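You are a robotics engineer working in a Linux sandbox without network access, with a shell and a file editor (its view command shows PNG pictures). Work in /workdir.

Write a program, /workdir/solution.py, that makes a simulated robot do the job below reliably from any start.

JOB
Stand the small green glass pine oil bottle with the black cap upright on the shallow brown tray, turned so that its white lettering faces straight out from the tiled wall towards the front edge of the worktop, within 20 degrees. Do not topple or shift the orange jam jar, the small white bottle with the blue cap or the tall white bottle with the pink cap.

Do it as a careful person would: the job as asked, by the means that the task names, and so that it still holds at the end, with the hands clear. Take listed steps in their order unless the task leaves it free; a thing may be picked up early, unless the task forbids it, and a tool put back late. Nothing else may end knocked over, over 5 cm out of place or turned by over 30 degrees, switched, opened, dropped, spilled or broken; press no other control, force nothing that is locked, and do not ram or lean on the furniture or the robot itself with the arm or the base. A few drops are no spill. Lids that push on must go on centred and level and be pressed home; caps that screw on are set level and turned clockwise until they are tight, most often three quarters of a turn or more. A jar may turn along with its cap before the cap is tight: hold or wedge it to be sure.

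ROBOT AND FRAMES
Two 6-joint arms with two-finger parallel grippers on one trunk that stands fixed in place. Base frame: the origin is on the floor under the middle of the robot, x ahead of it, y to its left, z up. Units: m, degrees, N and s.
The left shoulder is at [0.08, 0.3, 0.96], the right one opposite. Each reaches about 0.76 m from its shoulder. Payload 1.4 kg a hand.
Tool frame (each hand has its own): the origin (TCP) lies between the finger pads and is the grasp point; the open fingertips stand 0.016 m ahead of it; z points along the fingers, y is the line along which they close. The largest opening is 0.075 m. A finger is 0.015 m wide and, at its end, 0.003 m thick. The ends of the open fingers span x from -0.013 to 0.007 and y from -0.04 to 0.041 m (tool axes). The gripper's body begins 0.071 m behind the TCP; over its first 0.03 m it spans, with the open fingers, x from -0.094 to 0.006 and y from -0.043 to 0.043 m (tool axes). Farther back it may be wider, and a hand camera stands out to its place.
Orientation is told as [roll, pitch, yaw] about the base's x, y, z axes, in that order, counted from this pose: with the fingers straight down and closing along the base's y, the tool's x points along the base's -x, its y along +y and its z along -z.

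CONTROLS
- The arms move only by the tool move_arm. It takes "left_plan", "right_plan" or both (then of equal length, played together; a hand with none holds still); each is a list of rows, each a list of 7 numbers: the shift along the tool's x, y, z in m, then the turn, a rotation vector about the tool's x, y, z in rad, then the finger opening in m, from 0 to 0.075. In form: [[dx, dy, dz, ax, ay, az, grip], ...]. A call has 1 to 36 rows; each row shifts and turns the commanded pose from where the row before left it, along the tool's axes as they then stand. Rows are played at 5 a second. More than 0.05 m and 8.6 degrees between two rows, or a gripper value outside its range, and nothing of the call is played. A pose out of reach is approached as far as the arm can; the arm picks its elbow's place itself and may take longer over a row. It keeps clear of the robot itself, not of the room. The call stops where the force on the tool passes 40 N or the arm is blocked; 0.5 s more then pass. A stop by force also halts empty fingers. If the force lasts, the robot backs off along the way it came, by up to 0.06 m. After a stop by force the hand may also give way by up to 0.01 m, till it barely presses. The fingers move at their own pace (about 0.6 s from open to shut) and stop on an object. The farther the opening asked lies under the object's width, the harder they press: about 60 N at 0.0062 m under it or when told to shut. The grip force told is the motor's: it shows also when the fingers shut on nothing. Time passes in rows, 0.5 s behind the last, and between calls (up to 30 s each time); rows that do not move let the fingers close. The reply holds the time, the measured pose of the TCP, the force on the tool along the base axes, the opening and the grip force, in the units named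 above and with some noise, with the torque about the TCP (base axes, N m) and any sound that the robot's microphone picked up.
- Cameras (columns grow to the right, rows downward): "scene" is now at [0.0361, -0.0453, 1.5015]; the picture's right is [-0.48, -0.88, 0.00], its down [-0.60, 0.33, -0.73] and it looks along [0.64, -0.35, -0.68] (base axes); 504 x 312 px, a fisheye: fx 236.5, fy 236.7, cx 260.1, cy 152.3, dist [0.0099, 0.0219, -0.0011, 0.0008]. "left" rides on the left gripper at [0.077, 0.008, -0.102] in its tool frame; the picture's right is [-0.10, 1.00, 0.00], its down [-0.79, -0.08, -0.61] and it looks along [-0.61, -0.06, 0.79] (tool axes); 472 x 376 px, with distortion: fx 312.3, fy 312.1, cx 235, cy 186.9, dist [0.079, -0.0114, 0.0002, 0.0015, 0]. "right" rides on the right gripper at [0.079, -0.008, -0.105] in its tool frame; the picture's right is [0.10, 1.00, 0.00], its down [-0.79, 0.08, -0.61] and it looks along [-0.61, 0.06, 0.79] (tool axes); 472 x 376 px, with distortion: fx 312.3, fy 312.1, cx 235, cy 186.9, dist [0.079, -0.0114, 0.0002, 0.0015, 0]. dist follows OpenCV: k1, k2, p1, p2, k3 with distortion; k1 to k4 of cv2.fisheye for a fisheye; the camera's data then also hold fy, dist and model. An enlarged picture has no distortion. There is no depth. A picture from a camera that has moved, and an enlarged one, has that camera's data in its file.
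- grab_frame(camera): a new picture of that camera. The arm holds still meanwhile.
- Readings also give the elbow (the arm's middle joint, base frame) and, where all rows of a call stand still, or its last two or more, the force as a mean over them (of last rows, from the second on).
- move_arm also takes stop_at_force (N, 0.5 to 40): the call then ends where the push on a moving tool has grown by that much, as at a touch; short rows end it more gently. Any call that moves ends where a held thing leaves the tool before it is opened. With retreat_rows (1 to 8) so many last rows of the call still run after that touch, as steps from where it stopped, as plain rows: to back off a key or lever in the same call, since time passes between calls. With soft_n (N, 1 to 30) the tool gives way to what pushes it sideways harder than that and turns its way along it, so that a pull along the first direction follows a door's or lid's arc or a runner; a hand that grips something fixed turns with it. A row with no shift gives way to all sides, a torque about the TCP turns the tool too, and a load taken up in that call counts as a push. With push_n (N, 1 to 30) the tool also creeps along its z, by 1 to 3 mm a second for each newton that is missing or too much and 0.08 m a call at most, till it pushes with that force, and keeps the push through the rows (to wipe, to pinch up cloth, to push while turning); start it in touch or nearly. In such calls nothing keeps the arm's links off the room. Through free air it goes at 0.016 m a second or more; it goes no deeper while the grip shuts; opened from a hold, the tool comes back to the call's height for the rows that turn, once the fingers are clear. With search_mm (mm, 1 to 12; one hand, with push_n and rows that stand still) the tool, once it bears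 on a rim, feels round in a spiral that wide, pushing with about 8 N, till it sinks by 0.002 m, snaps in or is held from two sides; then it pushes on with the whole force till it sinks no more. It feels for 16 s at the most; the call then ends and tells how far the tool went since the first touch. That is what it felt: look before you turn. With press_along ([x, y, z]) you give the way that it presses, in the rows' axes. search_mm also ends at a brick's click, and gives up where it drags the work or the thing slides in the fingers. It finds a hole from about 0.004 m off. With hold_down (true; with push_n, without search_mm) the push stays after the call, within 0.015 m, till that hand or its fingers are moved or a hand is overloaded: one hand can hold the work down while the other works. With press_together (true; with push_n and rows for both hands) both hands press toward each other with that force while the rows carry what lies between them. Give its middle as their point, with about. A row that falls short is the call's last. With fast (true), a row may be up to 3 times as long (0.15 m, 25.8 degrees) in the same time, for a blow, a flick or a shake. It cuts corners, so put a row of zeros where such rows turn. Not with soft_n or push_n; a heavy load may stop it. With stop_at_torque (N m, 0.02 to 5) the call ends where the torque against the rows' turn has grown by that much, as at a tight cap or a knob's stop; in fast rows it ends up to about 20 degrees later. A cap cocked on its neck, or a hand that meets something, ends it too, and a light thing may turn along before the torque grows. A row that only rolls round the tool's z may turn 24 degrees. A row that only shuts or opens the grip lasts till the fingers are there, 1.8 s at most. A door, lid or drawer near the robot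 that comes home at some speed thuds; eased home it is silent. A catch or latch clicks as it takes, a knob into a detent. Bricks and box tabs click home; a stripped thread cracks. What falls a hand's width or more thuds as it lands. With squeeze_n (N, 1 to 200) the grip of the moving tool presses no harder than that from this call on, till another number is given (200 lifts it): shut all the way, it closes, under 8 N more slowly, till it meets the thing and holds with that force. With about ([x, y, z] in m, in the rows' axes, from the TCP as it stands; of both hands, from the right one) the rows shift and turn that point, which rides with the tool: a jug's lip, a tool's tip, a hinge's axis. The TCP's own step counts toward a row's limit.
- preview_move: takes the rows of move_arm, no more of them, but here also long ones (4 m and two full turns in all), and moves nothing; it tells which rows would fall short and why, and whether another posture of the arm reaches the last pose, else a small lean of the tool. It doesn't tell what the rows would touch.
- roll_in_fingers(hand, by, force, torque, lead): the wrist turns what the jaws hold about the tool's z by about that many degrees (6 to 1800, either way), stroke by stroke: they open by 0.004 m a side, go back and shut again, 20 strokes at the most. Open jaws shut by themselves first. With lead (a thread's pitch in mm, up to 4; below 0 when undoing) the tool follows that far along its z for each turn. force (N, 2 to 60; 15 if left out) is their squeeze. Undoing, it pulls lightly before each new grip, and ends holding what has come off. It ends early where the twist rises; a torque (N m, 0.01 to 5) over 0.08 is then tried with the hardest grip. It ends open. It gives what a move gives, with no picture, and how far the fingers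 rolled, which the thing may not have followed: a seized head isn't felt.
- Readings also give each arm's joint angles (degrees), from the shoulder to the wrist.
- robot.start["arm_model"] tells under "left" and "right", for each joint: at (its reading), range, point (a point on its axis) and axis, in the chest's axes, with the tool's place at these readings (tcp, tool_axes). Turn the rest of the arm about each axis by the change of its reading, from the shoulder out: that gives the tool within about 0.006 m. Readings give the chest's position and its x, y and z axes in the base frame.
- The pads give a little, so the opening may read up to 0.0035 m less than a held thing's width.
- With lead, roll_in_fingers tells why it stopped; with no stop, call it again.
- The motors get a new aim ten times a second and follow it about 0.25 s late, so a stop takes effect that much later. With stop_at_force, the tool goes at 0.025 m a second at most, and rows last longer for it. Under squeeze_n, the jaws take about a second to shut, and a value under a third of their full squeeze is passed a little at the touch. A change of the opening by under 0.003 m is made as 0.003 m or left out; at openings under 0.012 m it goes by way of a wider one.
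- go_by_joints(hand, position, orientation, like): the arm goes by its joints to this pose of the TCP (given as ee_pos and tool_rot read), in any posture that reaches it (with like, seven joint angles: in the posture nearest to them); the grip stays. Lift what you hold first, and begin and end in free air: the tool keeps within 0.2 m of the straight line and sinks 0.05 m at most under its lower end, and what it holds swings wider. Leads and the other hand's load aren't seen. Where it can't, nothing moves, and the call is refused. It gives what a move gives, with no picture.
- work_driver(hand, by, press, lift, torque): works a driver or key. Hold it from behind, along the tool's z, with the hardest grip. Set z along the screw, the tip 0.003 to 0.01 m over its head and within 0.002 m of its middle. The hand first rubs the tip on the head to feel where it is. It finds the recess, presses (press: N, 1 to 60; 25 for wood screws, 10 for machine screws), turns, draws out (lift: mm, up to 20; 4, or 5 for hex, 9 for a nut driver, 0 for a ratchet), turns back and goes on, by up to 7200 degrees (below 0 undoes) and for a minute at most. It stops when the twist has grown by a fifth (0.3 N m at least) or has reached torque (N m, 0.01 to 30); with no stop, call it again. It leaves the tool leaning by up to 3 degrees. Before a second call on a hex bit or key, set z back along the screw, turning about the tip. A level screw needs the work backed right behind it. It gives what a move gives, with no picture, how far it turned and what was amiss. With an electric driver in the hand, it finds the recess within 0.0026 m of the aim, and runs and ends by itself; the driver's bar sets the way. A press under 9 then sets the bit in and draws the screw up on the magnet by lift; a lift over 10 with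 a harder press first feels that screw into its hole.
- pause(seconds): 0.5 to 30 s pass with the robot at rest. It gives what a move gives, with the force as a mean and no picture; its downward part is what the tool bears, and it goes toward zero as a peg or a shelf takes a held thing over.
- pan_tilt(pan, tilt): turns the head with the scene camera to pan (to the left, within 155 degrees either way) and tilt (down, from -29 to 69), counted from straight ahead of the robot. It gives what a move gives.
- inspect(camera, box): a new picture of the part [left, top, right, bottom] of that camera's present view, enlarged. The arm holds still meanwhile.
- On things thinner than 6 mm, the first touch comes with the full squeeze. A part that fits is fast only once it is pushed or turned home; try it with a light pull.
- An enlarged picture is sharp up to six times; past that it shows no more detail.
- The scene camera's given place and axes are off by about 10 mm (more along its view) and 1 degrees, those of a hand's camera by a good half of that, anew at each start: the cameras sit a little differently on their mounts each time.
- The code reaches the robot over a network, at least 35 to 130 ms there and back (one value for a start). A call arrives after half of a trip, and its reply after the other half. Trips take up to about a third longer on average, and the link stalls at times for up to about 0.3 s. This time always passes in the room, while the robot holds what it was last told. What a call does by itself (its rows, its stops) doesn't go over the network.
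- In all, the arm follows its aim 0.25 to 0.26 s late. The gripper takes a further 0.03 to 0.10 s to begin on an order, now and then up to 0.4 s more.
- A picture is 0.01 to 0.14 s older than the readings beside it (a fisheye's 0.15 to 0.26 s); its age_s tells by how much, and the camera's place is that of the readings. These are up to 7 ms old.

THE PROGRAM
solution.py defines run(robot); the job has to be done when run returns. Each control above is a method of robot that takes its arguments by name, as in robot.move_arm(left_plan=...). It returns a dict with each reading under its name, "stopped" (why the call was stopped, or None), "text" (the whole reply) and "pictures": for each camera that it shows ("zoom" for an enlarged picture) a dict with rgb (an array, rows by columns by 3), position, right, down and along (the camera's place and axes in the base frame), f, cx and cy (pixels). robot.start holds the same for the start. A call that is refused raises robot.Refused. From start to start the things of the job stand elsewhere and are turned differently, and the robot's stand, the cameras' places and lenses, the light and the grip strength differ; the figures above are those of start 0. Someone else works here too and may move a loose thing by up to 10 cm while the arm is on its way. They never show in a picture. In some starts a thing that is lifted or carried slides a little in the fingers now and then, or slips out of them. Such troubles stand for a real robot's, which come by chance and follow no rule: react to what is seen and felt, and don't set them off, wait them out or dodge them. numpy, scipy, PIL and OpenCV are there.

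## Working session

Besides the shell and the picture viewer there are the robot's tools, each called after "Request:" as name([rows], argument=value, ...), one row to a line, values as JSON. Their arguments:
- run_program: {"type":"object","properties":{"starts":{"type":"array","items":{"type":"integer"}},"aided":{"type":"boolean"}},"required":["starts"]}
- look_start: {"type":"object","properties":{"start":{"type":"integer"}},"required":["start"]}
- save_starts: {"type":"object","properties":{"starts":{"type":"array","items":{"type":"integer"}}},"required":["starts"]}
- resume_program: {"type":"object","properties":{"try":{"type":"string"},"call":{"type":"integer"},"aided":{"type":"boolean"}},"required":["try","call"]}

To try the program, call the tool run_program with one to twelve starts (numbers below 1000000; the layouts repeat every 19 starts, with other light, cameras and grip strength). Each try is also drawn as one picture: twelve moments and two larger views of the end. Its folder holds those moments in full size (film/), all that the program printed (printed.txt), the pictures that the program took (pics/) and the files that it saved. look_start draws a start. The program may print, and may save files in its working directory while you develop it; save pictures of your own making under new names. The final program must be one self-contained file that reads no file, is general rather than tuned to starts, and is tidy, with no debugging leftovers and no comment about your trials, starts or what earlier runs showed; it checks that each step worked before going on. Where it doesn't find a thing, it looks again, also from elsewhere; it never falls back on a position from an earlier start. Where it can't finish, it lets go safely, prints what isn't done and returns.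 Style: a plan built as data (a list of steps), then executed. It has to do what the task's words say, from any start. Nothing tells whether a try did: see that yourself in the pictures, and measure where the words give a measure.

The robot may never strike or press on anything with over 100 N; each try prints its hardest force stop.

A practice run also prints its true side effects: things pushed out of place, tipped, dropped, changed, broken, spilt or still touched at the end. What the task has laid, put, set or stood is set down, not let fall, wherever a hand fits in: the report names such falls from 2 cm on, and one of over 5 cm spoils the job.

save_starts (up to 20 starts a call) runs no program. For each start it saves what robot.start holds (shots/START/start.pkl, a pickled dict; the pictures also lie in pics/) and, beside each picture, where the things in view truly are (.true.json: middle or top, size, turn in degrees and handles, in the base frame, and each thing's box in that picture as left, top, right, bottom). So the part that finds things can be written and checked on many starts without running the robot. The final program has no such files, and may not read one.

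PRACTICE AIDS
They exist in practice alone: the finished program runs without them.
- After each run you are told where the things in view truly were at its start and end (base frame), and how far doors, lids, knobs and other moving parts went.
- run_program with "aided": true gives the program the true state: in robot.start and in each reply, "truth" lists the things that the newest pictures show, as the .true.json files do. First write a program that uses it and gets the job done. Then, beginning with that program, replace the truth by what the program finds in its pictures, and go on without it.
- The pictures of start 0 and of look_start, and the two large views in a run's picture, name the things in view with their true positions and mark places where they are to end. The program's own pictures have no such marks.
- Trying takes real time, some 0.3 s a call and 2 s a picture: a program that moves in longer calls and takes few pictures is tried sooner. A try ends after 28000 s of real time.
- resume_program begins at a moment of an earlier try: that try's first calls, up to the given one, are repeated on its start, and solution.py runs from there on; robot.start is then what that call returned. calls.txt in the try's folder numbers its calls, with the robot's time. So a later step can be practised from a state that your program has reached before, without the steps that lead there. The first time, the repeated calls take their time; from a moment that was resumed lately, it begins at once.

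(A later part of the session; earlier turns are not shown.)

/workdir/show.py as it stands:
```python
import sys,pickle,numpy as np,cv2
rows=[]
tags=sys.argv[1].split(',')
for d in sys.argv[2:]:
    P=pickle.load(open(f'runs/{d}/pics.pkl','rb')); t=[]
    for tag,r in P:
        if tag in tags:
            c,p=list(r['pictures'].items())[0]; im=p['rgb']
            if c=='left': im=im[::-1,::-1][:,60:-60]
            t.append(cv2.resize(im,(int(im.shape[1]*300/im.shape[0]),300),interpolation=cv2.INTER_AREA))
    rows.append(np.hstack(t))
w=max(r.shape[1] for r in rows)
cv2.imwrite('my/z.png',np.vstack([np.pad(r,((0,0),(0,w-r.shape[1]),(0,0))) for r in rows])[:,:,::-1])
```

Request:
run_program(starts=[11,12,3,9], aided=true)

```text
start 11: the program ran to its end; ended at 37 s after 24 calls; force stops 0; side effects: pine oil/cap is still touched; picture: runs/007_start11/film.png
truly, at the start (base frame, m): pine oil bottle middle [0.68, 0.15, 0.959], turned -40.0 degrees; finds tray middle [0.52, -0.04, 0.921], turned -90.0 degrees; ink remover bottle middle [0.54, -0.1, 0.968], turned -90.0 degrees; preserve jar middle [0.701, -0.093, 0.966], turned -60.0 degrees; silk wash bottle middle [0.584, -0.261, 1.005], turned 165.0 degrees; scouring sponge middle [0.628, 0.249, 0.987]; sponge middle [0.625, 0.24, 0.928]; dish cloth middle [0.641, 0.249, 0.953], its own corners [[0.64, 0.297, 0.946], [0.634, 0.291, 0.947], [0.569, 0.276, 0.941], [0.585, 0.281, 0.95]], 38% lying open; room light switch middle [0.245, -0.79, 1.174], turned to 10.0 degrees (shut -10.0, open 10.0); lid middle [0.68, 0.15, 0.997], turned -40.0 degrees; second filling valve middle [0.408, -0.672, 1.368], turned to -0.0 degrees (shut 0.0, open 90.0); tap spout middle [0.731, 0.436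, 1.105], turned to -37.0 degrees (shut -37.0, open 20.0)
truly, at the end (base frame, m): pine oil bottle middle [0.517, -0.019, 1.02], turned -84.0 degrees; finds tray middle [0.52, -0.04, 0.921], turned -90.0 degrees; ink remover bottle middle [0.54, -0.1, 0.968], turned -90.0 degrees; preserve jar middle [0.701, -0.093, 0.966], turned -60.0 degrees; silk wash bottle middle [0.584, -0.261, 1.005], turned 165.0 degrees; lid middle [0.517, -0.023, 1.059], turned -84.0 degrees; scouring sponge middle [0.628, 0.249, 0.987]; sponge middle [0.625, 0.24, 0.928]; dish cloth middle [0.641, 0.249, 0.953], its own corners [[0.64, 0.297, 0.946], [0.634, 0.291, 0.947], [0.569, 0.276, 0.941], [0.585, 0.281, 0.95]], 38% lying open; bin bag roll middle [0.795, 0.085, 0.943], turned -93.0 degrees
truly, parts that move: room light switch turns from -10 (shut) to 10 (open) degrees: 10 at the start, 10 to 10 on the way, 10 at the end; second filling valve turns from 0 (shut) to 90 (open) degrees: -0 at the start, -0 to -0 on the way, -0 at the end; tap spout turns from -37 (shut) to 20 (open) degrees: -37 at the start, -37 to -37 on the way, -37 at the end; cold tap turns from 0 (shut) to 90 (open) degrees: 0 at the start, 0 to 0 on the way, 0 at the end; hot tap turns from 0 (shut) to 90 (open) degrees: -0 at the start, -0 to -0 on the way, -0 at the end

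start 12: the program ran to its end; ended at 36 s after 24 calls; force stops 0; side effects: pine oil is still touched; picture: runs/007_start12/film.png
truly, at the start (base frame, m): pine oil bottle middle [0.68, 0.15, 0.959], turned -40.0 degrees; finds tray middle [0.52, -0.04, 0.921], turned -90.0 degrees; ink remover bottle middle [0.54, -0.1, 0.968], turned -90.0 degrees; preserve jar middle [0.689, 0.027, 0.966], turned 3.0 degrees; silk wash bottle middle [0.587, -0.263, 1.005], turned -121.0 degrees; scouring sponge middle [0.628, 0.249, 0.987]; sponge middle [0.625, 0.24, 0.928]; dish cloth middle [0.641, 0.249, 0.953], its own corners [[0.64, 0.297, 0.946], [0.634, 0.291, 0.947], [0.569, 0.276, 0.941], [0.585, 0.281, 0.95]], 38% lying open; room light switch middle [0.245, -0.79, 1.174], turned to 10.0 degrees (shut -10.0, open 10.0); lid middle [0.68, 0.15, 0.997], turned -40.0 degrees; second filling valve middle [0.408, -0.672, 1.368], turned to -0.0 degrees (shut 0.0, open 90.0)
truly, at the end (base frame, m): pine oil bottle middle [0.518, -0.002, 1.016], turned -90.0 degrees; finds tray middle [0.52, -0.04, 0.921], turned -90.0 degrees; ink remover bottle middle [0.54, -0.1, 0.968], turned -90.0 degrees; preserve jar middle [0.689, 0.027, 0.966], turned 3.0 degrees; silk wash bottle middle [0.587, -0.263, 1.005], turned -121.0 degrees; lid middle [0.52, -0.003, 1.055], turned -90.0 degrees; scouring sponge middle [0.628, 0.249, 0.987]; sponge middle [0.625, 0.24, 0.928]; dish cloth middle [0.641, 0.249, 0.953], its own corners [[0.64, 0.297, 0.946], [0.634, 0.291, 0.947], [0.569, 0.276, 0.941], [0.585, 0.281, 0.95]], 38% lying open; bin bag roll middle [0.795, 0.085, 0.943], turned -93.0 degrees; cold tap middle [0.805, 0.32, 0.957], turned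 to 0.0 degrees (shut 0.0, open 90.0)
truly, parts that move: room light switch turns from -10 (shut) to 10 (open) degrees: 10 at the start, 10 to 10 on the way, 10 at the end; second filling valve turns from 0 (shut) to 90 (open) degrees: -0 at the start, -0 to -0 on the way, -0 at the end; tap spout turns from -37 (shut) to 20 (open) degrees: -37 at the start, -37 to -37 on the way, -37 at the end; cold tap turns from 0 (shut) to 90 (open) degrees: 0 at the start, 0 to 0 on the way, 0 at the end; hot tap turns from 0 (shut) to 90 (open) degrees: -0 at the start, -0 to -0 on the way, -0 at the end

start 3: the program ran to its end; ended at 35 s after 24 calls; force stops 0; side effects: pine oil tipped; pine oil was dropped, not set down; picture: runs/007_start3/film.png
truly, at the start (base frame, m): pine oil bottle middle [0.68, 0.15, 0.959], turned -40.0 degrees; finds tray middle [0.52, -0.04, 0.921], turned -90.0 degrees; ink remover bottle middle [0.54, -0.1, 0.968], turned -90.0 degrees; preserve jar middle [0.682, -0.048, 0.966], turned 117.0 degrees; silk wash bottle middle [0.571, -0.24, 1.005], turned 38.0 degrees; scouring sponge middle [0.628, 0.249, 0.987]; sponge middle [0.625, 0.24, 0.928]; dish cloth middle [0.641, 0.249, 0.953], its own corners [[0.64, 0.297, 0.946], [0.634, 0.291, 0.947], [0.569, 0.276, 0.941], [0.585, 0.281, 0.95]], 38% lying open; room light switch middle [0.245, -0.79, 1.174], turned to 10.0 degrees (shut -10.0, open 10.0); lid middle [0.68, 0.15, 0.997], turned -40.0 degrees; second filling valve middle [0.408, -0.672, 1.368], turned to -0.0 degrees (shut 0.0, open 90.0)
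truly, at the end (base frame, m): pine oil bottle middle [0.528, -0.016, 0.936], turned -35.0 degrees; finds tray middle [0.52, -0.04, 0.921], turned -90.0 degrees; ink remover bottle middle [0.54, -0.1, 0.968], turned -90.0 degrees; preserve jar middle [0.682, -0.048, 0.966], turned 117.0 degrees; silk wash bottle middle [0.571, -0.24, 1.005], turned 38.0 degrees; lid middle [0.506, -0.048, 0.936], turned -35.0 degrees; scouring sponge middle [0.628, 0.249, 0.987]; sponge middle [0.625, 0.24, 0.928]; dish cloth middle [0.641, 0.249, 0.953], its own corners [[0.64, 0.297, 0.946], [0.634, 0.291, 0.947], [0.569, 0.276, 0.941], [0.585, 0.281, 0.95]], 38% lying open; bin bag roll middle [0.795, 0.085, 0.943], turned -93.0 degrees; cold tap middle [0.805, 0.32, 0.957], turned to 0.0 degrees (shut 0.0, open 90.0)
truly, parts that move: room light switch turns from -10 (shut) to 10 (open) degrees: 10 at the start, 10 to 10 on the way, 10 at the end; second filling valve turns from 0 (shut) to 90 (open) degrees: -0 at the start, -0 to -0 on the way, -0 at the end; tap spout turns from -37 (shut) to 20 (open) degrees: -37 at the start, -37 to -37 on the way, -37 at the end; cold tap turns from 0 (shut) to 90 (open) degrees: 0 at the start, 0 to 0 on the way, 0 at the end; hot tap turns from 0 (shut) to 90 (open) degrees: -0 at the start, -0 to -0 on the way, -0 at the end

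start 9: the program ran to its end; ended at 35 s after 24 calls; force stops 0; side effects: pine oil is still touched; picture: runs/007_start9/film.png
truly, at the start (base frame, m): pine oil bottle middle [0.68, 0.15, 0.959], turned -40.0 degrees; finds tray middle [0.52, -0.04, 0.921], turned -90.0 degrees; ink remover bottle middle [0.54, -0.1, 0.968], turned -90.0 degrees; preserve jar middle [0.697, 0.045, 0.966], turned 91.0 degrees; silk wash bottle middle [0.551, -0.312, 1.005], turned -139.0 degrees; scouring sponge middle [0.628, 0.249, 0.987]; sponge middle [0.625, 0.24, 0.928]; dish cloth middle [0.641, 0.249, 0.953], its own corners [[0.64, 0.297, 0.946], [0.634, 0.291, 0.947], [0.569, 0.276, 0.941], [0.585, 0.281, 0.95]], 38% lying open; lid middle [0.68, 0.15, 0.997], turned -40.0 degrees
truly, at the end (base frame, m): pine oil bottle middle [0.519, 0.005, 1.003], turned -90.0 degrees; finds tray middle [0.52, -0.04, 0.921], turned -90.0 degrees; ink remover bottle middle [0.54, -0.1, 0.968], turned -90.0 degrees; preserve jar middle [0.697, 0.045, 0.966], turned 91.0 degrees; silk wash bottle middle [0.551, -0.312, 1.005], turned -139.0 degrees; lid middle [0.519, 0.006, 1.041], turned -90.0 degrees; scouring sponge middle [0.628, 0.249, 0.987]; sponge middle [0.625, 0.24, 0.928]; dish cloth middle [0.641, 0.249, 0.953], its own corners [[0.64, 0.297, 0.946], [0.634, 0.291, 0.947], [0.569, 0.276, 0.941], [0.585, 0.281, 0.95]], 38% lying open; bin bag roll middle [0.795, 0.085, 0.943], turned -93.0 degrees; cold tap middle [0.805, 0.32, 0.957], turned to 0.0 degrees (shut 0.0, open 90.0)
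truly, parts that move: tap spout turns from -37 (shut) to 20 (open) degrees: -37 at the start, -37 to -37 on the way, -37 at the end; cold tap turns from 0 (shut) to 90 (open) degrees: 0 at the start, 0 to 0 on the way, 0 at the end; hot tap turns from 0 (shut) to 90 (open) degrees: -0 at the start, -0 to -0 on the way, -0 at the end
```

```bash
cd /workdir; for s in 11 12 3 9; do echo == $s; sed 's/  */ /g' runs/007_start$s/log.txt | sed -n 5,12p | sed -E 's/\] \[[^]]*\] F \[[^]]*\]/]/; s/\(left hand\).*measured one//' | cut -c1-220; done; python3 show.py at,shut2,up,carry,over 007_start11 007_start12 007_start3 007_start9
```

```text
== 11
go [0.68 0.15 0.967] err [-1.9 -2. 3.8] w 0.0749 0.2 ([0.68, 0.15, 0.959], -40.0, 0, [2.0, 2.0, -12.0]) 16.5
go [0.68 0.15 0.967] err [-0.4 -0.9 2.2] w 0.0198 8.8 ([0.682, 0.145, 0.959], -36.0, 1, [2.0, -4.0, -10.0]) 22.0
go [0.68 0.15 0.967] err [-0.5 -0.9 2.2] w 0.0187 52.0 ([0.682, 0.145, 0.959], -36.0, 1, [3.0, -4.0, -10.0]) 23.7
go [0.66 0.15 1.047] err [ -2.9 1.8 -26.4] w 0.0187 52.0 ([0.657, 0.151, 1.005], -36.0, 4, [-0.0, -1.0, -16.0]) 27.9
go [0.59 0.08 1.047] err [ -5.4 4.1 -25.6] w 0.0187 51.9 ([0.586, 0.074, 1.01], -60.0, 5, [1.0, -10.0, -11.0]) 30.8
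go [ 0.52 -0.005 1.047] err [ -0.1 3.7 -15.2] w 0.0187 51.5 ([0.518, -0.019, 1.02], -84.0, 5, [-2.0, -18.0, -12.0]) 33.7
pa [ 0.52 -0.005 1.047] err [ -0.3 3.6 -15.2] w 0.0187 52.2 ([0.517, -0.019, 1.02], -84.0, 5, [-3.0, -18.0, -12.0]) 37.4
== 12
go [0.68 0.15 0.967] err [-1.6 -2.1 6.1] w 0.075 0.1 ([0.68, 0.15, 0.959], -40.0, 0, [2.0, 2.0, -14.0]) 16.7
go [0.68 0.15 0.967] err [-1.1 -1.2 5. ] w 0.0358 6.5 ([0.68, 0.148, 0.959], -41.0, 0, [1.0, -1.0, -13.0]) 21.0
go [0.68 0.15 0.967] err [-1.1 -1.2 5. ] w 0.0352 52.1 ([0.68, 0.148, 0.959], -41.0, 0, [1.0, -1.0, -13.0]) 22.7
go [0.66 0.15 1.047] err [ -1.2 0.8 -22.2] w 0.0352 52.1 ([0.659, 0.152, 1.01], -41.0, 3, [0.0, 1.0, -15.0]) 26.8
go [0.59 0.08 1.047] err [ -1.3 3. -17.5] w 0.0352 51.9 ([0.588, 0.084, 1.015], -65.0, 3, [-1.0, 1.0, -15.0]) 29.7
go [ 0.52 -0.005 1.047] err [ 1.1 2.5 -15.8] w 0.0352 52.0 ([0.519, -0.002, 1.016], -90.0, 3, [-2.0, 0.0, -15.0]) 32.6
pa [ 0.52 -0.005 1.047] err [ 1. 2.4 -15.7] w 0.0352 51.3 ([0.518, -0.002, 1.016], -90.0, 3, [-3.0, 1.0, -15.0]) 36.2
== 3
go [0.68 0.15 0.967] err [-1.8 -1.8 6.2] w 0.075 0.0 ([0.68, 0.15, 0.959], -40.0, 0, [2.0, 2.0, -14.0]) 16.3
go [0.68 0.15 0.967] err [-0.8 -1.2 6. ] w 0.0363 6.2 ([0.68, 0.146, 0.959], -41.0, 0, [1.0, -3.0, -14.0]) 20.6
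go [0.68 0.15 0.967] err [-0.4 -1.5 6.5] w 0.0353 51.9 ([0.681, 0.145, 0.959], -41.0, 2, [1.0, -4.0, -15.0]) 22.3
go [0.66 0.15 1.047] err [ -1.4 1.9 -17.7] w 0.0353 53.0 ([0.66, 0.152, 1.014], -41.0, 4, [1.0, 0.0, -15.0]) 26.3
go [0.59 0.08 1.047] err [ -2.3 1.9 -17.7] w 0.035 50.4 ([0.59, 0.081, 1.01], -66.0, 5, [2.0, -1.0, -19.0]) 29.2
go [ 0.52 -0.005 1.047] err [13.3 13.4 -5.6] w 0.0 44.3 stopped in row 7  ([0.528, -0.016, 0.936], -35.0, 90, [-5.0, -24.0, -105.0]) 31.6
pa [ 0.52 -0.005 1.047] err [13.2 13.4 -5.5] w 0.0 44.6 ([0.528, -0.016, 0.936], -35.0, 90, [-5.0, -24.0, -106.0]) 35.3
== 9
go [0.68 0.15 0.967] err [-0.5 -1.5 5.6] w 0.075 0.1 ([0.68, 0.15, 0.959], -40.0, 0, [1.0, 2.0, -14.0]) 15.8
go [0.68 0.15 0.967] err [-0.4 -1.3 5.4] w 0.0356 6.8 ([0.68, 0.151, 0.959], -40.0, 0, [0.0, 2.0, -13.0]) 20.2
go [0.68 0.15 0.967] err [-0.3 -1.1 5.5] w 0.035 55.9 ([0.68, 0.151, 0.959], -40.0, 0, [0.0, 2.0, -14.0]) 21.9
go [0.66 0.15 1.047] err [ -1.7 1.2 -18.8] w 0.0351 55.2 ([0.657, 0.155, 1.003], -42.0, 1, [-1.0, 4.0, -25.0]) 25.9
go [0.59 0.08 1.047] err [ -1.9 3.1 -17.1] w 0.0351 55.4 ([0.587, 0.089, 1.002], -65.0, 0, [-1.0, 6.0, -28.0]) 28.7
go [ 0.52 -0.005 1.047] err [ -0.6 2.4 -16.1] w 0.0351 55.8 ([0.519, 0.005, 1.003], -90.0, 1, [-0.0, 8.0, -28.0]) 31.5
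pa [ 0.52 -0.005 1.047] err [ -0.6 2.3 -15.8] w 0.0351 55.6 ([0.519, 0.005, 1.003], -90.0, 1, [-0.0, 8.0, -28.0]) 35.1
```

View /workdir/my/z.png

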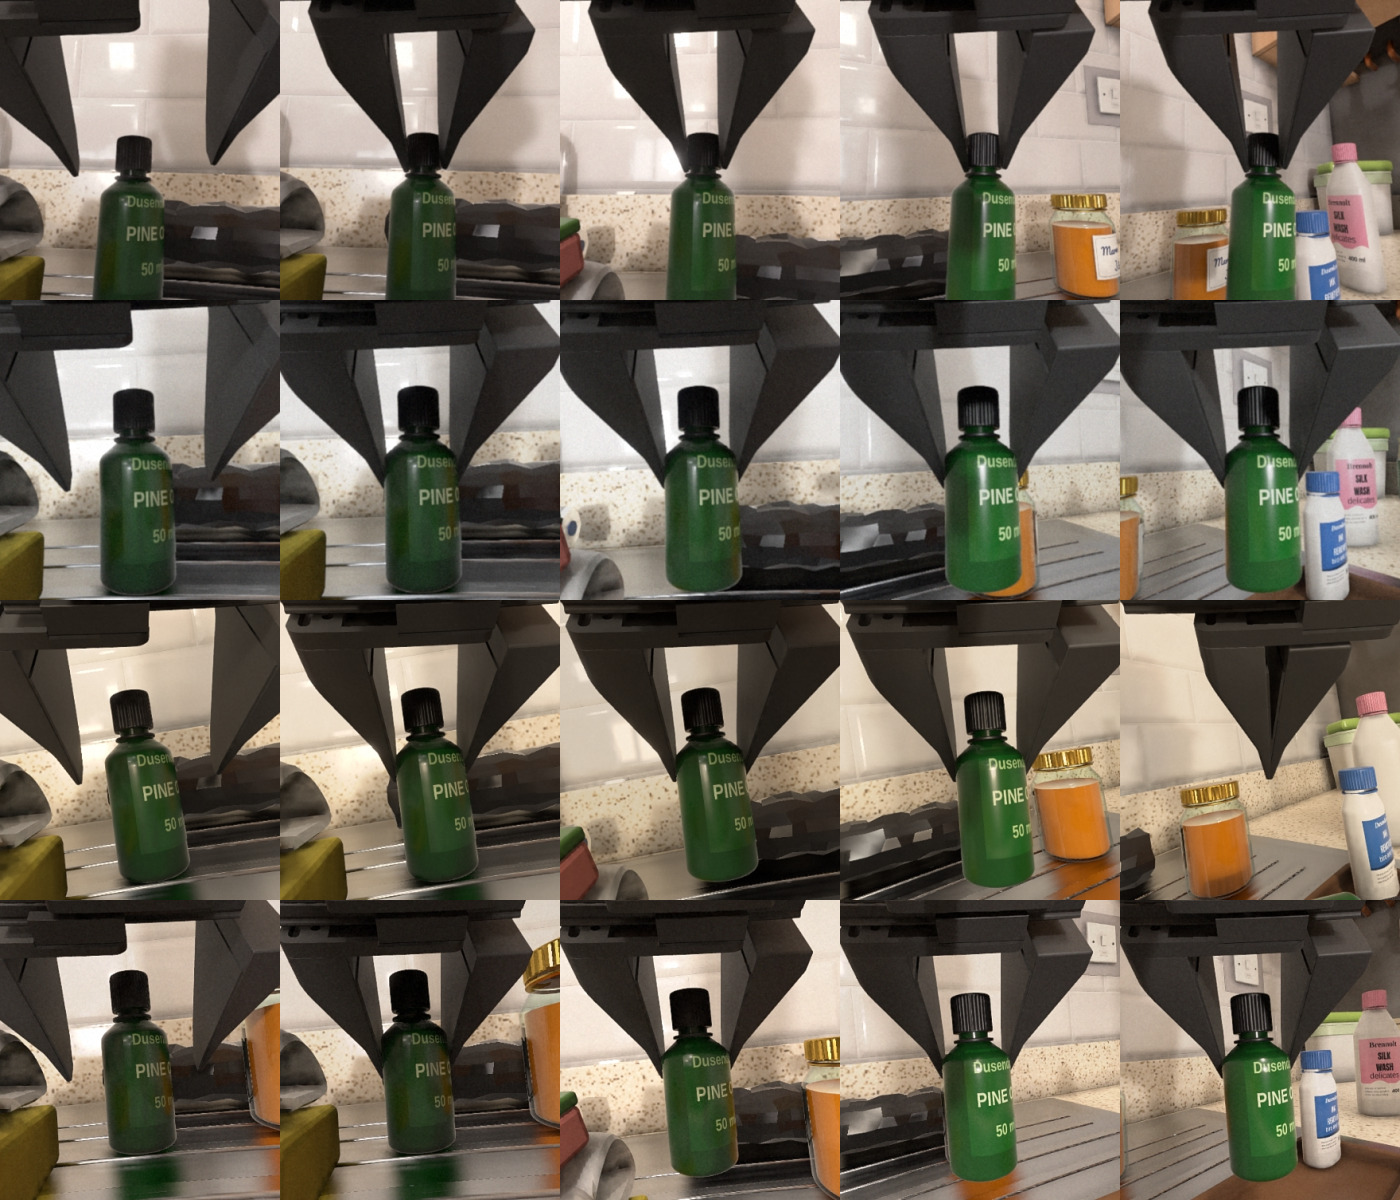

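```bash
cd /workdir; cat > t1.py <<'E'
import pickle,numpy as np,cv2
def undist(p):
    K=np.array([[p['f'],0,p['cx']],[0,p['fy'],p['cy']],[0,0,1]])
    q=dict(p); q['rgb']=cv2.undistort(p['rgb'],K,np.array(p['dist'])); return q
P=dict(pickle.load(open('runs/007_start12/pics.pkl','rb')))
p=undist(P['up']['pictures']['left'])
im=p['rgb'][::-1,::-1]
a=cv2.resize(im[95:375,150:320],None,fx=3,fy=3,interpolation=cv2.INTER_CUBIC)
a=np.clip(255*(a/255.)**0.7,0,255).astype(np.uint8)
P=dict(pickle.load(open('runs/007_start9/pics.pkl','rb')))
p=undist(P['over']['pictures']['left'])
b=cv2.resize(p['rgb'][::-1,::-1][95:375,150:320],None,fx=3,fy=3,interpolation=cv2.INTER_CUBIC)
c=cv2.resize(P['wide']['pictures']['zoom']['rgb'],(840,840))
cv2.imwrite('my/z.png',np.hstack([a,b,c])[:,:,::-1])
L=pickle.load(open('runs/005_start0/log.pkl','rb'))
for tag,p,R,r in L[12:25:2]: print(p.round(3),r['left_ee_pos'],r['left_joint angles'])
# fingertip spread over starts
for s in range(19):
    st=pickle.load(open(f'shots/{s}/start.pkl','rb')); o=[]
    for h in('left','right'):
        p=st['pictures'][h]; g=p['rgb'].astype(float).mean(2); m=(g<np.percentile(g[150:260,170:300],50)*0.55).astype(np.uint8)
        m=cv2.morphologyEx(m,cv2.MORPH_OPEN,np.ones((3,3))); n,l=cv2.connectedComponents(m)
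        t=[]
        for x0,x1 in((110,220),(260,380)):
            sub=l[:,x0:x1]; k=np.bincount(sub[260:300].ravel())[1:].argmax()+1; ys,xs=np.nonzero(sub==k); i=ys.argmin(); t+=[int(xs[i]+x0),int(ys[i])]
        o.append((t,t[2]-t[0]))
    print(s,o,st['pictures']['left']['f'],st['pictures']['scene']['f'])
E
python3 t1.py
```

```text
[0.68  0.15  1.003] [0.6769, 0.1506, 0.9968] [18.4, 55.1, 0.0, 33.6, 40.8, 113.2, 17.2]
[0.68  0.15  1.013] [0.676, 0.1506, 1.0055] [18.5, 57.4, 0.0, 27.0, 45.5, 113.2, 17.2]
[0.68  0.15  1.023] [0.6743, 0.152, 1.0155] [18.4, 59.8, 0.0, 19.7, 50.3, 113.2, 17.2]
[0.68  0.15  1.033] [0.6743, 0.152, 1.0156] [18.4, 59.8, 0.0, 19.7, 50.3, 113.2, 17.2]
[0.68  0.15  1.043] [0.6735, 0.1533, 1.0153] [18.3, 61.0, 0.0, 17.1, 52.0, 113.1, 17.2]
[0.68  0.15  1.053] [0.6729, 0.1526, 1.0151] [18.4, 61.1, 0.0, 17.0, 52.2, 113.2, 17.2]
[0.68  0.15  1.053] [0.6728, 0.1526, 1.0152] [18.4, 61.1, 0.0, 17.0, 52.2, 113.1, 17.2]
0 [([190, 167, 316, 164], 126), ([147, 161, 324, 176], 177)] 312.3 236.5
1 [([200, 154, 319, 153], 119), ([150, 146, 331, 159], 181)] 312.3 236.5
2 [([204, 147, 327, 144], 123), ([154, 144, 330, 159], 176)] 312.3 236.5
3 [([198, 155, 309, 150], 111), ([146, 149, 316, 164], 170)] 312.3 236.5
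4 [([196, 149, 315, 143], 119), ([147, 143, 325, 159], 178)] 312.3 236.5
5 [([151, 150, 333, 134], 182), ([137, 143, 327, 161], 190)] 312.3 236.5
6 [([188, 155, 308, 157], 120), ([138, 139, 317, 153], 179)] 312.3 236.5
7 [([158, 149, 331, 138], 173), ([155, 147, 329, 160], 174)] 312.3 236.5
8 [([161, 162, 319, 153], 158), ([139, 136, 323, 152], 184)] 312.3 236.5
9 [([173, 160, 321, 153], 148), ([147, 149, 315, 165], 168)] 312.3 236.5
10 [([129, 164, 312, 152], 183), ([137, 147, 309, 162], 172)] 312.3 236.5
11 [([141, 169, 316, 155], 175), ([146, 146, 327, 162], 181)] 312.3 236.5
12 [([152, 143, 323, 140], 171), ([138, 148, 325, 163], 187)] 312.3 236.5
13 [([211, 160, 325, 154], 114), ([152, 151, 318, 165], 166)] 312.3 236.5
14 [([213, 164, 330, 159], 117), ([146, 154, 316, 169], 170)] 312.3 236.5
15 [([218, 157, 327, 149], 109), ([126, 148, 305, 163], 179)] 312.3 236.5
16 [([154, 168, 317, 157], 163), ([138, 147, 323, 162], 185)] 312.3 236.5
17 [([164, 155, 316, 143], 152), ([140, 157, 313, 171], 173)] 312.3 236.5
18 [([143, 166, 308, 153], 165), ([152, 147, 324, 160], 172)] 312.3 236.5
```

View /workdir/my/z.png

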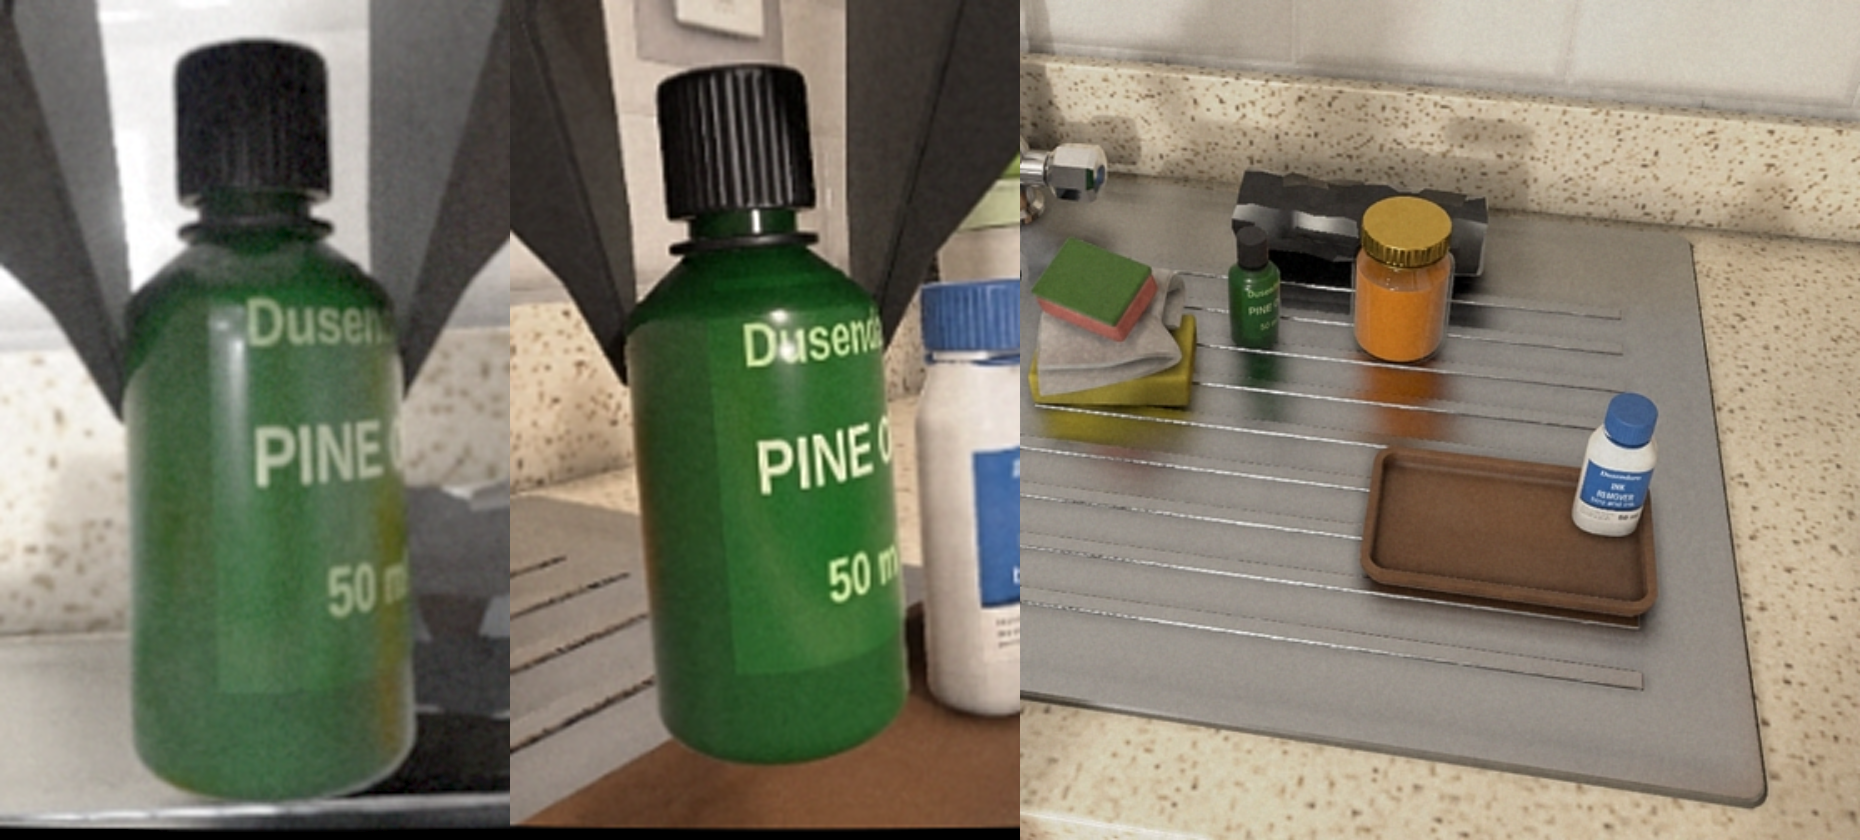

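```bash
cd /workdir; cat > vis.py <<'E'
import cv2
import numpy as np
from scipy.spatial.transform import Rotation

UP = np.array([0.0, 0.0, 1.0])
BODY = ((0.0, 0.0165), (0.002, 0.0185), (0.059, 0.0185), (0.062, 0.0172), (0.0695, 0.009))
CAP = ((0.0745, 0.0102), (0.0915, 0.0102), (0.093, 0.0087))

def unit(v):
    return v / np.linalg.norm(v, axis=-1, keepdims=True)

def spin(vector):
    return Rotation.from_rotvec(vector).as_matrix()

def rings(profile):
    a = np.linspace(0, 2 * np.pi, 48, endpoint=False)
    return np.vstack([np.c_[r * np.cos(a), r * np.sin(a), np.full(a.size, h)] for h, r in profile])

class View:
    def __init__(self, picture):
        self.eye = np.array(picture["position"], float)
        self.axes = unit(np.array([picture[k] for k in ("right", "down", "along")], float))
        self.f, self.centre = picture["f"], np.array([picture["cx"], picture["cy"]])
        rgb = cv2.GaussianBlur(picture["rgb"].astype(np.float32), (0, 0), 0.8)
        pixels = rgb[::4, ::4].reshape(-1, 3)
        top = pixels.max(1)
        grey = pixels[(top > 70) & (top < 250) & (pixels.min(1) > 0.68 * top)]
        cast = np.median(grey / grey.mean(1, keepdims=True), 0) if len(grey) > 100 else 1
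        self.rgb = rgb / np.float32(cast)

    def project(self, points):
        local = (points - self.eye) @ self.axes.T
        return self.centre + self.f * local[..., :2] / np.maximum(local[..., 2:], 1e-3)

    def ray(self, pixels):
        flat = (np.asarray(pixels) - self.centre) / self.f
        return np.concatenate([flat, np.ones_like(flat[..., :1])], -1) @ self.axes

    def on_level(self, pixels, z):
        ray = self.ray(pixels)
        return self.eye + ray * (z - self.eye[2]) / ray[..., 2:]

    def sample(self, pixels, image=None):
        pixels = pixels.astype(np.float32)
        return cv2.remap(self.rgb if image is None else image, pixels[..., 0], pixels[..., 1], cv2.INTER_LINEAR, borderMode=cv2.BORDER_REPLICATE)

    def shows(self, pixels):
        return ((pixels > 2) & (pixels < np.array(self.rgb.shape[1::-1]) - 3)).all(-1)

def greenness(rgb):
    r, g, b = np.moveaxis(rgb, -1, 0)
    return np.clip((g - np.maximum(r, b)) / (g + 8) / 0.35, 0, 1)

def darkness(rgb):
    return np.clip(1.5 - rgb.max(-1) / 90, 0, 1)

def outline(view, points, count):
    """Evenly spread points on the convex outline of a solid, with outward normals in the picture."""
    pixels = view.project(points)
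    hull = cv2.convexHull(pixels.astype(np.float32), returnPoints=False).ravel()
    hull = np.r_[hull, hull[0]]
    sides = np.diff(pixels[hull], axis=0)
    run = np.r_[0, np.cumsum(np.linalg.norm(sides, axis=1))]
    at = (np.arange(count) + 0.5) * run[-1] / count
    side = sides[np.searchsorted(run, at) - 1]
    return np.c_[tuple(np.interp(at, run, c) for c in points[hull].T)], unit(side[:, ::-1] * [1, -1])

def find_edges(view, pixels, normals, colour, reach):
    """Offset along each normal to the best edge with the colour on its inside, and that edge's strength."""
    steps = np.arange(-reach - 4, reach + 5)
    rgb = view.sample(pixels[:, None] + normals[:, None] * steps[:, None])
    inside, shade = colour(rgb), np.log(rgb + 12)
    n = len(steps) - 8
    before = sum(inside[:, k:k + n] for k in (0, 1, 2, 3)) / 4
    after = sum(inside[:, k:k + n] for k in (5, 6, 7, 8)) / 4
    sharp = np.linalg.norm(shade[:, 5:5 + n] - shade[:, 3:3 + n], axis=2)
    score = (np.clip(before - after, 0, 1) + 0.3 * before) * np.minimum(sharp, 1.5)
    steps = steps[4:-4]
    best = (score * np.exp(-(steps / reach) ** 2)).argmax(1)
    near = score ** 2 * (abs(steps - steps[best, None]) <= 1) + 1e-9
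    strength = np.minimum(score[np.arange(len(best)), best] / 0.25, 1) * view.shows(pixels)
    return (near * steps).sum(1) / near.sum(1), strength

def fit_outline(view, parts, place, turn, slack, reaches=(16, 10, 10, 6, 6, 4, 3, 3), dbg=None):
    """Refine a pose so that the parts' outlines lie on edges. Gives it with the share of outline that does."""
    start, moved = np.array(place, float), np.zeros(6)
    for reach in reaches:
        found = []
        for points, colour, count in parts:
            rim, normals = outline(view, place + points @ turn.T, count)
            found.append((rim, normals, *find_edges(view, view.project(rim), normals, colour, reach)))
        rim, normals, offset, strength = (np.concatenate(x) for x in zip(*found))
        pixels = view.project(rim)
        pull = np.c_[tuple(((view.project(rim + 1e-5 * e) - pixels) * normals).sum(1) * 1e5 for e in np.eye(3))]
        jacobian, stiff, step = np.c_[pull, np.cross(rim - place, pull)], 1 / np.square(slack), np.zeros(6)
        for _ in range(5):
            weight = strength / (1 + ((offset - jacobian @ step) / (0.3 * reach)) ** 2) ** 2 / (0.6 * reach) ** 2
            step = np.linalg.solve(jacobian.T * weight @ jacobian + np.diag(stiff), jacobian.T * weight @ offset - stiff * moved)
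        moved += step
        place, turn = start + moved[:3], spin(step[3:]) @ turn
    if dbg is not None: dbg.append((pixels,normals,offset,strength))
    return place, turn, np.mean(strength * (abs(offset - jacobian @ step) < 1.5))

BOTTLE = ((rings(BODY), greenness, 90), (rings(CAP), darkness, 30))

def blobs(mask, least):
    count, labels, stats, _ = cv2.connectedComponentsWithStats(mask.astype(np.uint8))
    return [np.argwhere(labels == k)[:, ::-1].astype(float) for k in range(1, count) if stats[k, 4] >= least]

def bottle_guesses(view, up):
    """Rough feet of upright bottles, from the top and width of each deep green patch."""
    mask = cv2.morphologyEx((greenness(view.rgb) > 0.6).astype(np.uint8), cv2.MORPH_OPEN, np.ones((3, 3)))
    mask = cv2.morphologyEx(mask, cv2.MORPH_CLOSE, np.ones((7, 7)))
    for blob in sorted(blobs(mask, 80), key=len, reverse=True)[:5]:
        middle = unit(view.ray(blob.mean(0)))
        side = unit(np.cross(middle, up))
        rays = unit(view.ray(blob))
        x, y = rays @ side, rays @ np.cross(side, middle)
        top = y > y.max() - 0.5 * np.ptp(y)
        left, right = np.percentile(x[top], [1, 99])
        distance = 0.036 / (right - left)
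        if distance > 1.5: continue
        shoulder = view.eye + distance * unit(middle + side * (left + right) / 2 + np.cross(side, middle) * y.max())
        yield shoulder - 0.071 * up
E
cat > t2.py <<'E'
import pickle,numpy as np,cv2,time,sys
from vis import *
def undist(p):
    if 'dist' not in p: return p
    K=np.array([[p['f'],0,p['cx']],[0,p['fy'],p['cy']],[0,0,1]])
    q=dict(p); q['rgb']=cv2.undistort(p['rgb'],K,np.array(p['dist'])); return q
def draw(p,v,dbg,flip,size=250):
    pix,n,o,s=dbg; lo,hi=pix.min(0),pix.max(0); c=(lo+hi)/2; h=(hi-lo).max()*0.58; k=size/2/h
    M=np.array([[k,0,size/2-k*c[0]],[0,k,size/2-k*c[1]]]); im=cv2.warpAffine(p['rgb'],M,(size,size),flags=cv2.INTER_CUBIC)
    im=np.clip(255*(im/255.)**0.7,0,255).astype(np.uint8)
    for a,w in zip(pix,s):
        q=M@np.r_[a,1]; cv2.circle(im,(int(q[0]*16),int(q[1]*16)),14,(255,0,255) if w>.5 else (0,255,255),-1,cv2.LINE_AA,4)
    return np.ascontiguousarray(im[::-1,::-1] if flip else im)
if __name__=='__main__':
  rows=[]
  for d in ['007_start11','007_start12','007_start3','007_start9']:
    t=[]
    for tag,r in pickle.load(open(f'runs/{d}/pics.pkl','rb')):
        if tag not in('wide','bottle','far','mid','near','at','over'): continue
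        c,p=list(r['pictures'].items())[0]; p=undist(p); t0=time.time(); v=View(p)
        sl=(.05,.05,.05,.1,.1,.001) if c=='left' else (.1,.1,.1,.01,.01,.001)
        res=[]
        for g in bottle_guesses(v,UP):
            dbg=[]; res.append((*fit_outline(v,BOTTLE,g,np.eye(3),sl,dbg=dbg),dbg[0],g))
        res.sort(key=lambda x:-x[2]); pl,R,q,dbg,g=res[0]
        print(d,tag,pl.round(4),np.degrees(R[:2,2]).round(1),round(q,2),'init',((g-pl)*1000).round(),[round(x[2],2) for x in res[1:]],round(time.time()-t0,2))
        t.append(draw(p,v,dbg,c=='left'))
    rows.append(np.hstack(t))
  cv2.imwrite('my/z.png',np.vstack(rows)[:,:,::-1])
E
python3 t2.py | sed 's/np.float64//g'
```

```text
007_start11 wide [0.7359 0.145  0.8574] [-0.1  0.2] 0.73 init [ 41.   8. -36.] [np.float32(0.16)] 0.03
007_start11 bottle [0.6849 0.1344 0.9051] [-0.1 -0. ] 0.49 init [ 25.   4. -21.] [np.float32(0.18), np.float32(0.04)] 0.04
007_start11 far [0.6844 0.1682 0.8599] [-0.7 -5.4] 0.48 init [ 36.  -2. -12.] [np.float32(0.02)] 0.02
007_start11 mid [0.6909 0.1644 0.873 ] [ 0.4 -6.4] 0.67 init [28. -2. -6.] [np.float32(0.09)] 0.02
007_start11 near [0.6894 0.1617 0.881 ] [ 3. -6.] 0.75 init [28. -3. -5.] [np.float32(0.11)] 0.02
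007_start11 at [0.698  0.1621 0.8877] [-1.2 -6.9] 0.52 init [38. -1. -5.] [np.float32(0.14)] 0.02
007_start11 over [ 0.5326 -0.0072  0.9492] [-2.9 -5.5] 0.63 init [ 10. -19.   1.] [] 0.01
007_start12 wide [0.7441 0.1768 0.8494] [-0.  0.] 0.75 init [ 30.   6. -25.] [np.float32(0.13)] 0.02
007_start12 bottle [0.6836 0.1615 0.9058] [-0.1 -0. ] 0.48 init [ 24.   5. -21.] [np.float32(0.17), np.float32(0.09)] 0.03
007_start12 far [0.6969 0.1545 0.8984] [-2.1 -2.6] 0.77 init [26. -1. -7.] [np.float32(0.03)] 0.02
007_start12 mid [0.685  0.1546 0.9065] [ 0.5 -1.8] 0.71 init [23.  1. -2.] [np.float32(0.27), np.float32(0.13), np.float32(0.11)] 0.03
007_start12 near [0.7177 0.1595 0.912 ] [-2.4 -3.1] 0.48 init [37.  2. -2.] [np.float32(0.2), np.float32(0.18)] 0.03
007_start12 at [0.6842 0.1549 0.9073] [-2.6 -3.4] 0.52 init [14. -1.  2.] [] 0.01
007_start12 over [ 5.217e-01 -9.000e-04  9.694e-01] [-3.3  1.5] 0.69 init [ 1. -4.  2.] [] 0.01
007_start3 wide [0.7462 0.1586 0.8597] [-0.1  0.2] 0.73 init [ 11.   2. -11.] [np.float32(0.13)] 0.03
007_start3 bottle [0.6887 0.1458 0.9129] [-0.1  0. ] 0.46 init [ 25.   5. -21.] [np.float32(0.03)] 0.03
007_start3 far [0.6894 0.1338 0.908 ] [1.8 4.7] 0.73 init [26.  4. -9.] [np.float32(0.03)] 0.02
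007_start3 mid [0.6901 0.1424 0.9086] [1.8 4.8] 0.71 init [13.  5. -2.] [np.float32(0.17), np.float32(0.12)] 0.03
007_start3 near [0.6861 0.1438 0.9121] [-2.8  4.9] 0.76 init [15.  4. -2.] [np.float32(0.19), np.float32(0.08)] 0.03
007_start3 at [0.6866 0.1449 0.9126] [-4.4  4.6] 0.69 init [6. 3. 2.] [np.float32(0.17)] 0.02
007_start3 over [ 0.757  -0.4544  0.6575] [-2.  -2.9] 0.27 init [ 5. -6. -7.] [] 0.01
007_start9 wide [0.7594 0.174  0.8415] [-0.   0.2] 0.75 init [ 17.   3. -14.] [np.float32(0.16)] 0.02
007_start9 bottle [0.7007 0.1597 0.8959] [-0.1  0. ] 0.48 init [ 29.   6. -25.] [np.float32(0.19), np.float32(0.05)] 0.03
007_start9 far [0.7218 0.1512 0.9196] [-2.8 -0.2] 0.72 init [54.  2. -8.] [np.float32(0.03)] 0.02
007_start9 mid [0.7404 0.158  0.9249] [-0.8 -0.1] 0.52 init [66.  8.  1.] [np.float32(0.33), np.float32(0.3), np.float32(0.15)] 0.03
007_start9 near [0.9312 0.1874 0.9327] [-0.2  1.2] 0.5 init [ 19. -13.   2.] [np.float32(0.25), np.float32(0.17), np.float32(0.16)] 0.03
007_start9 at [0.6944 0.151  0.9204] [ 1.9 -0.1] 0.58 init [ 5. -0.  3.] [np.float32(0.17)] 0.02
007_start9 over [ 0.5295 -0.011   0.9678] [-1.1  2. ] 0.76 init [ 4. -4.  3.] [] 0.01
```

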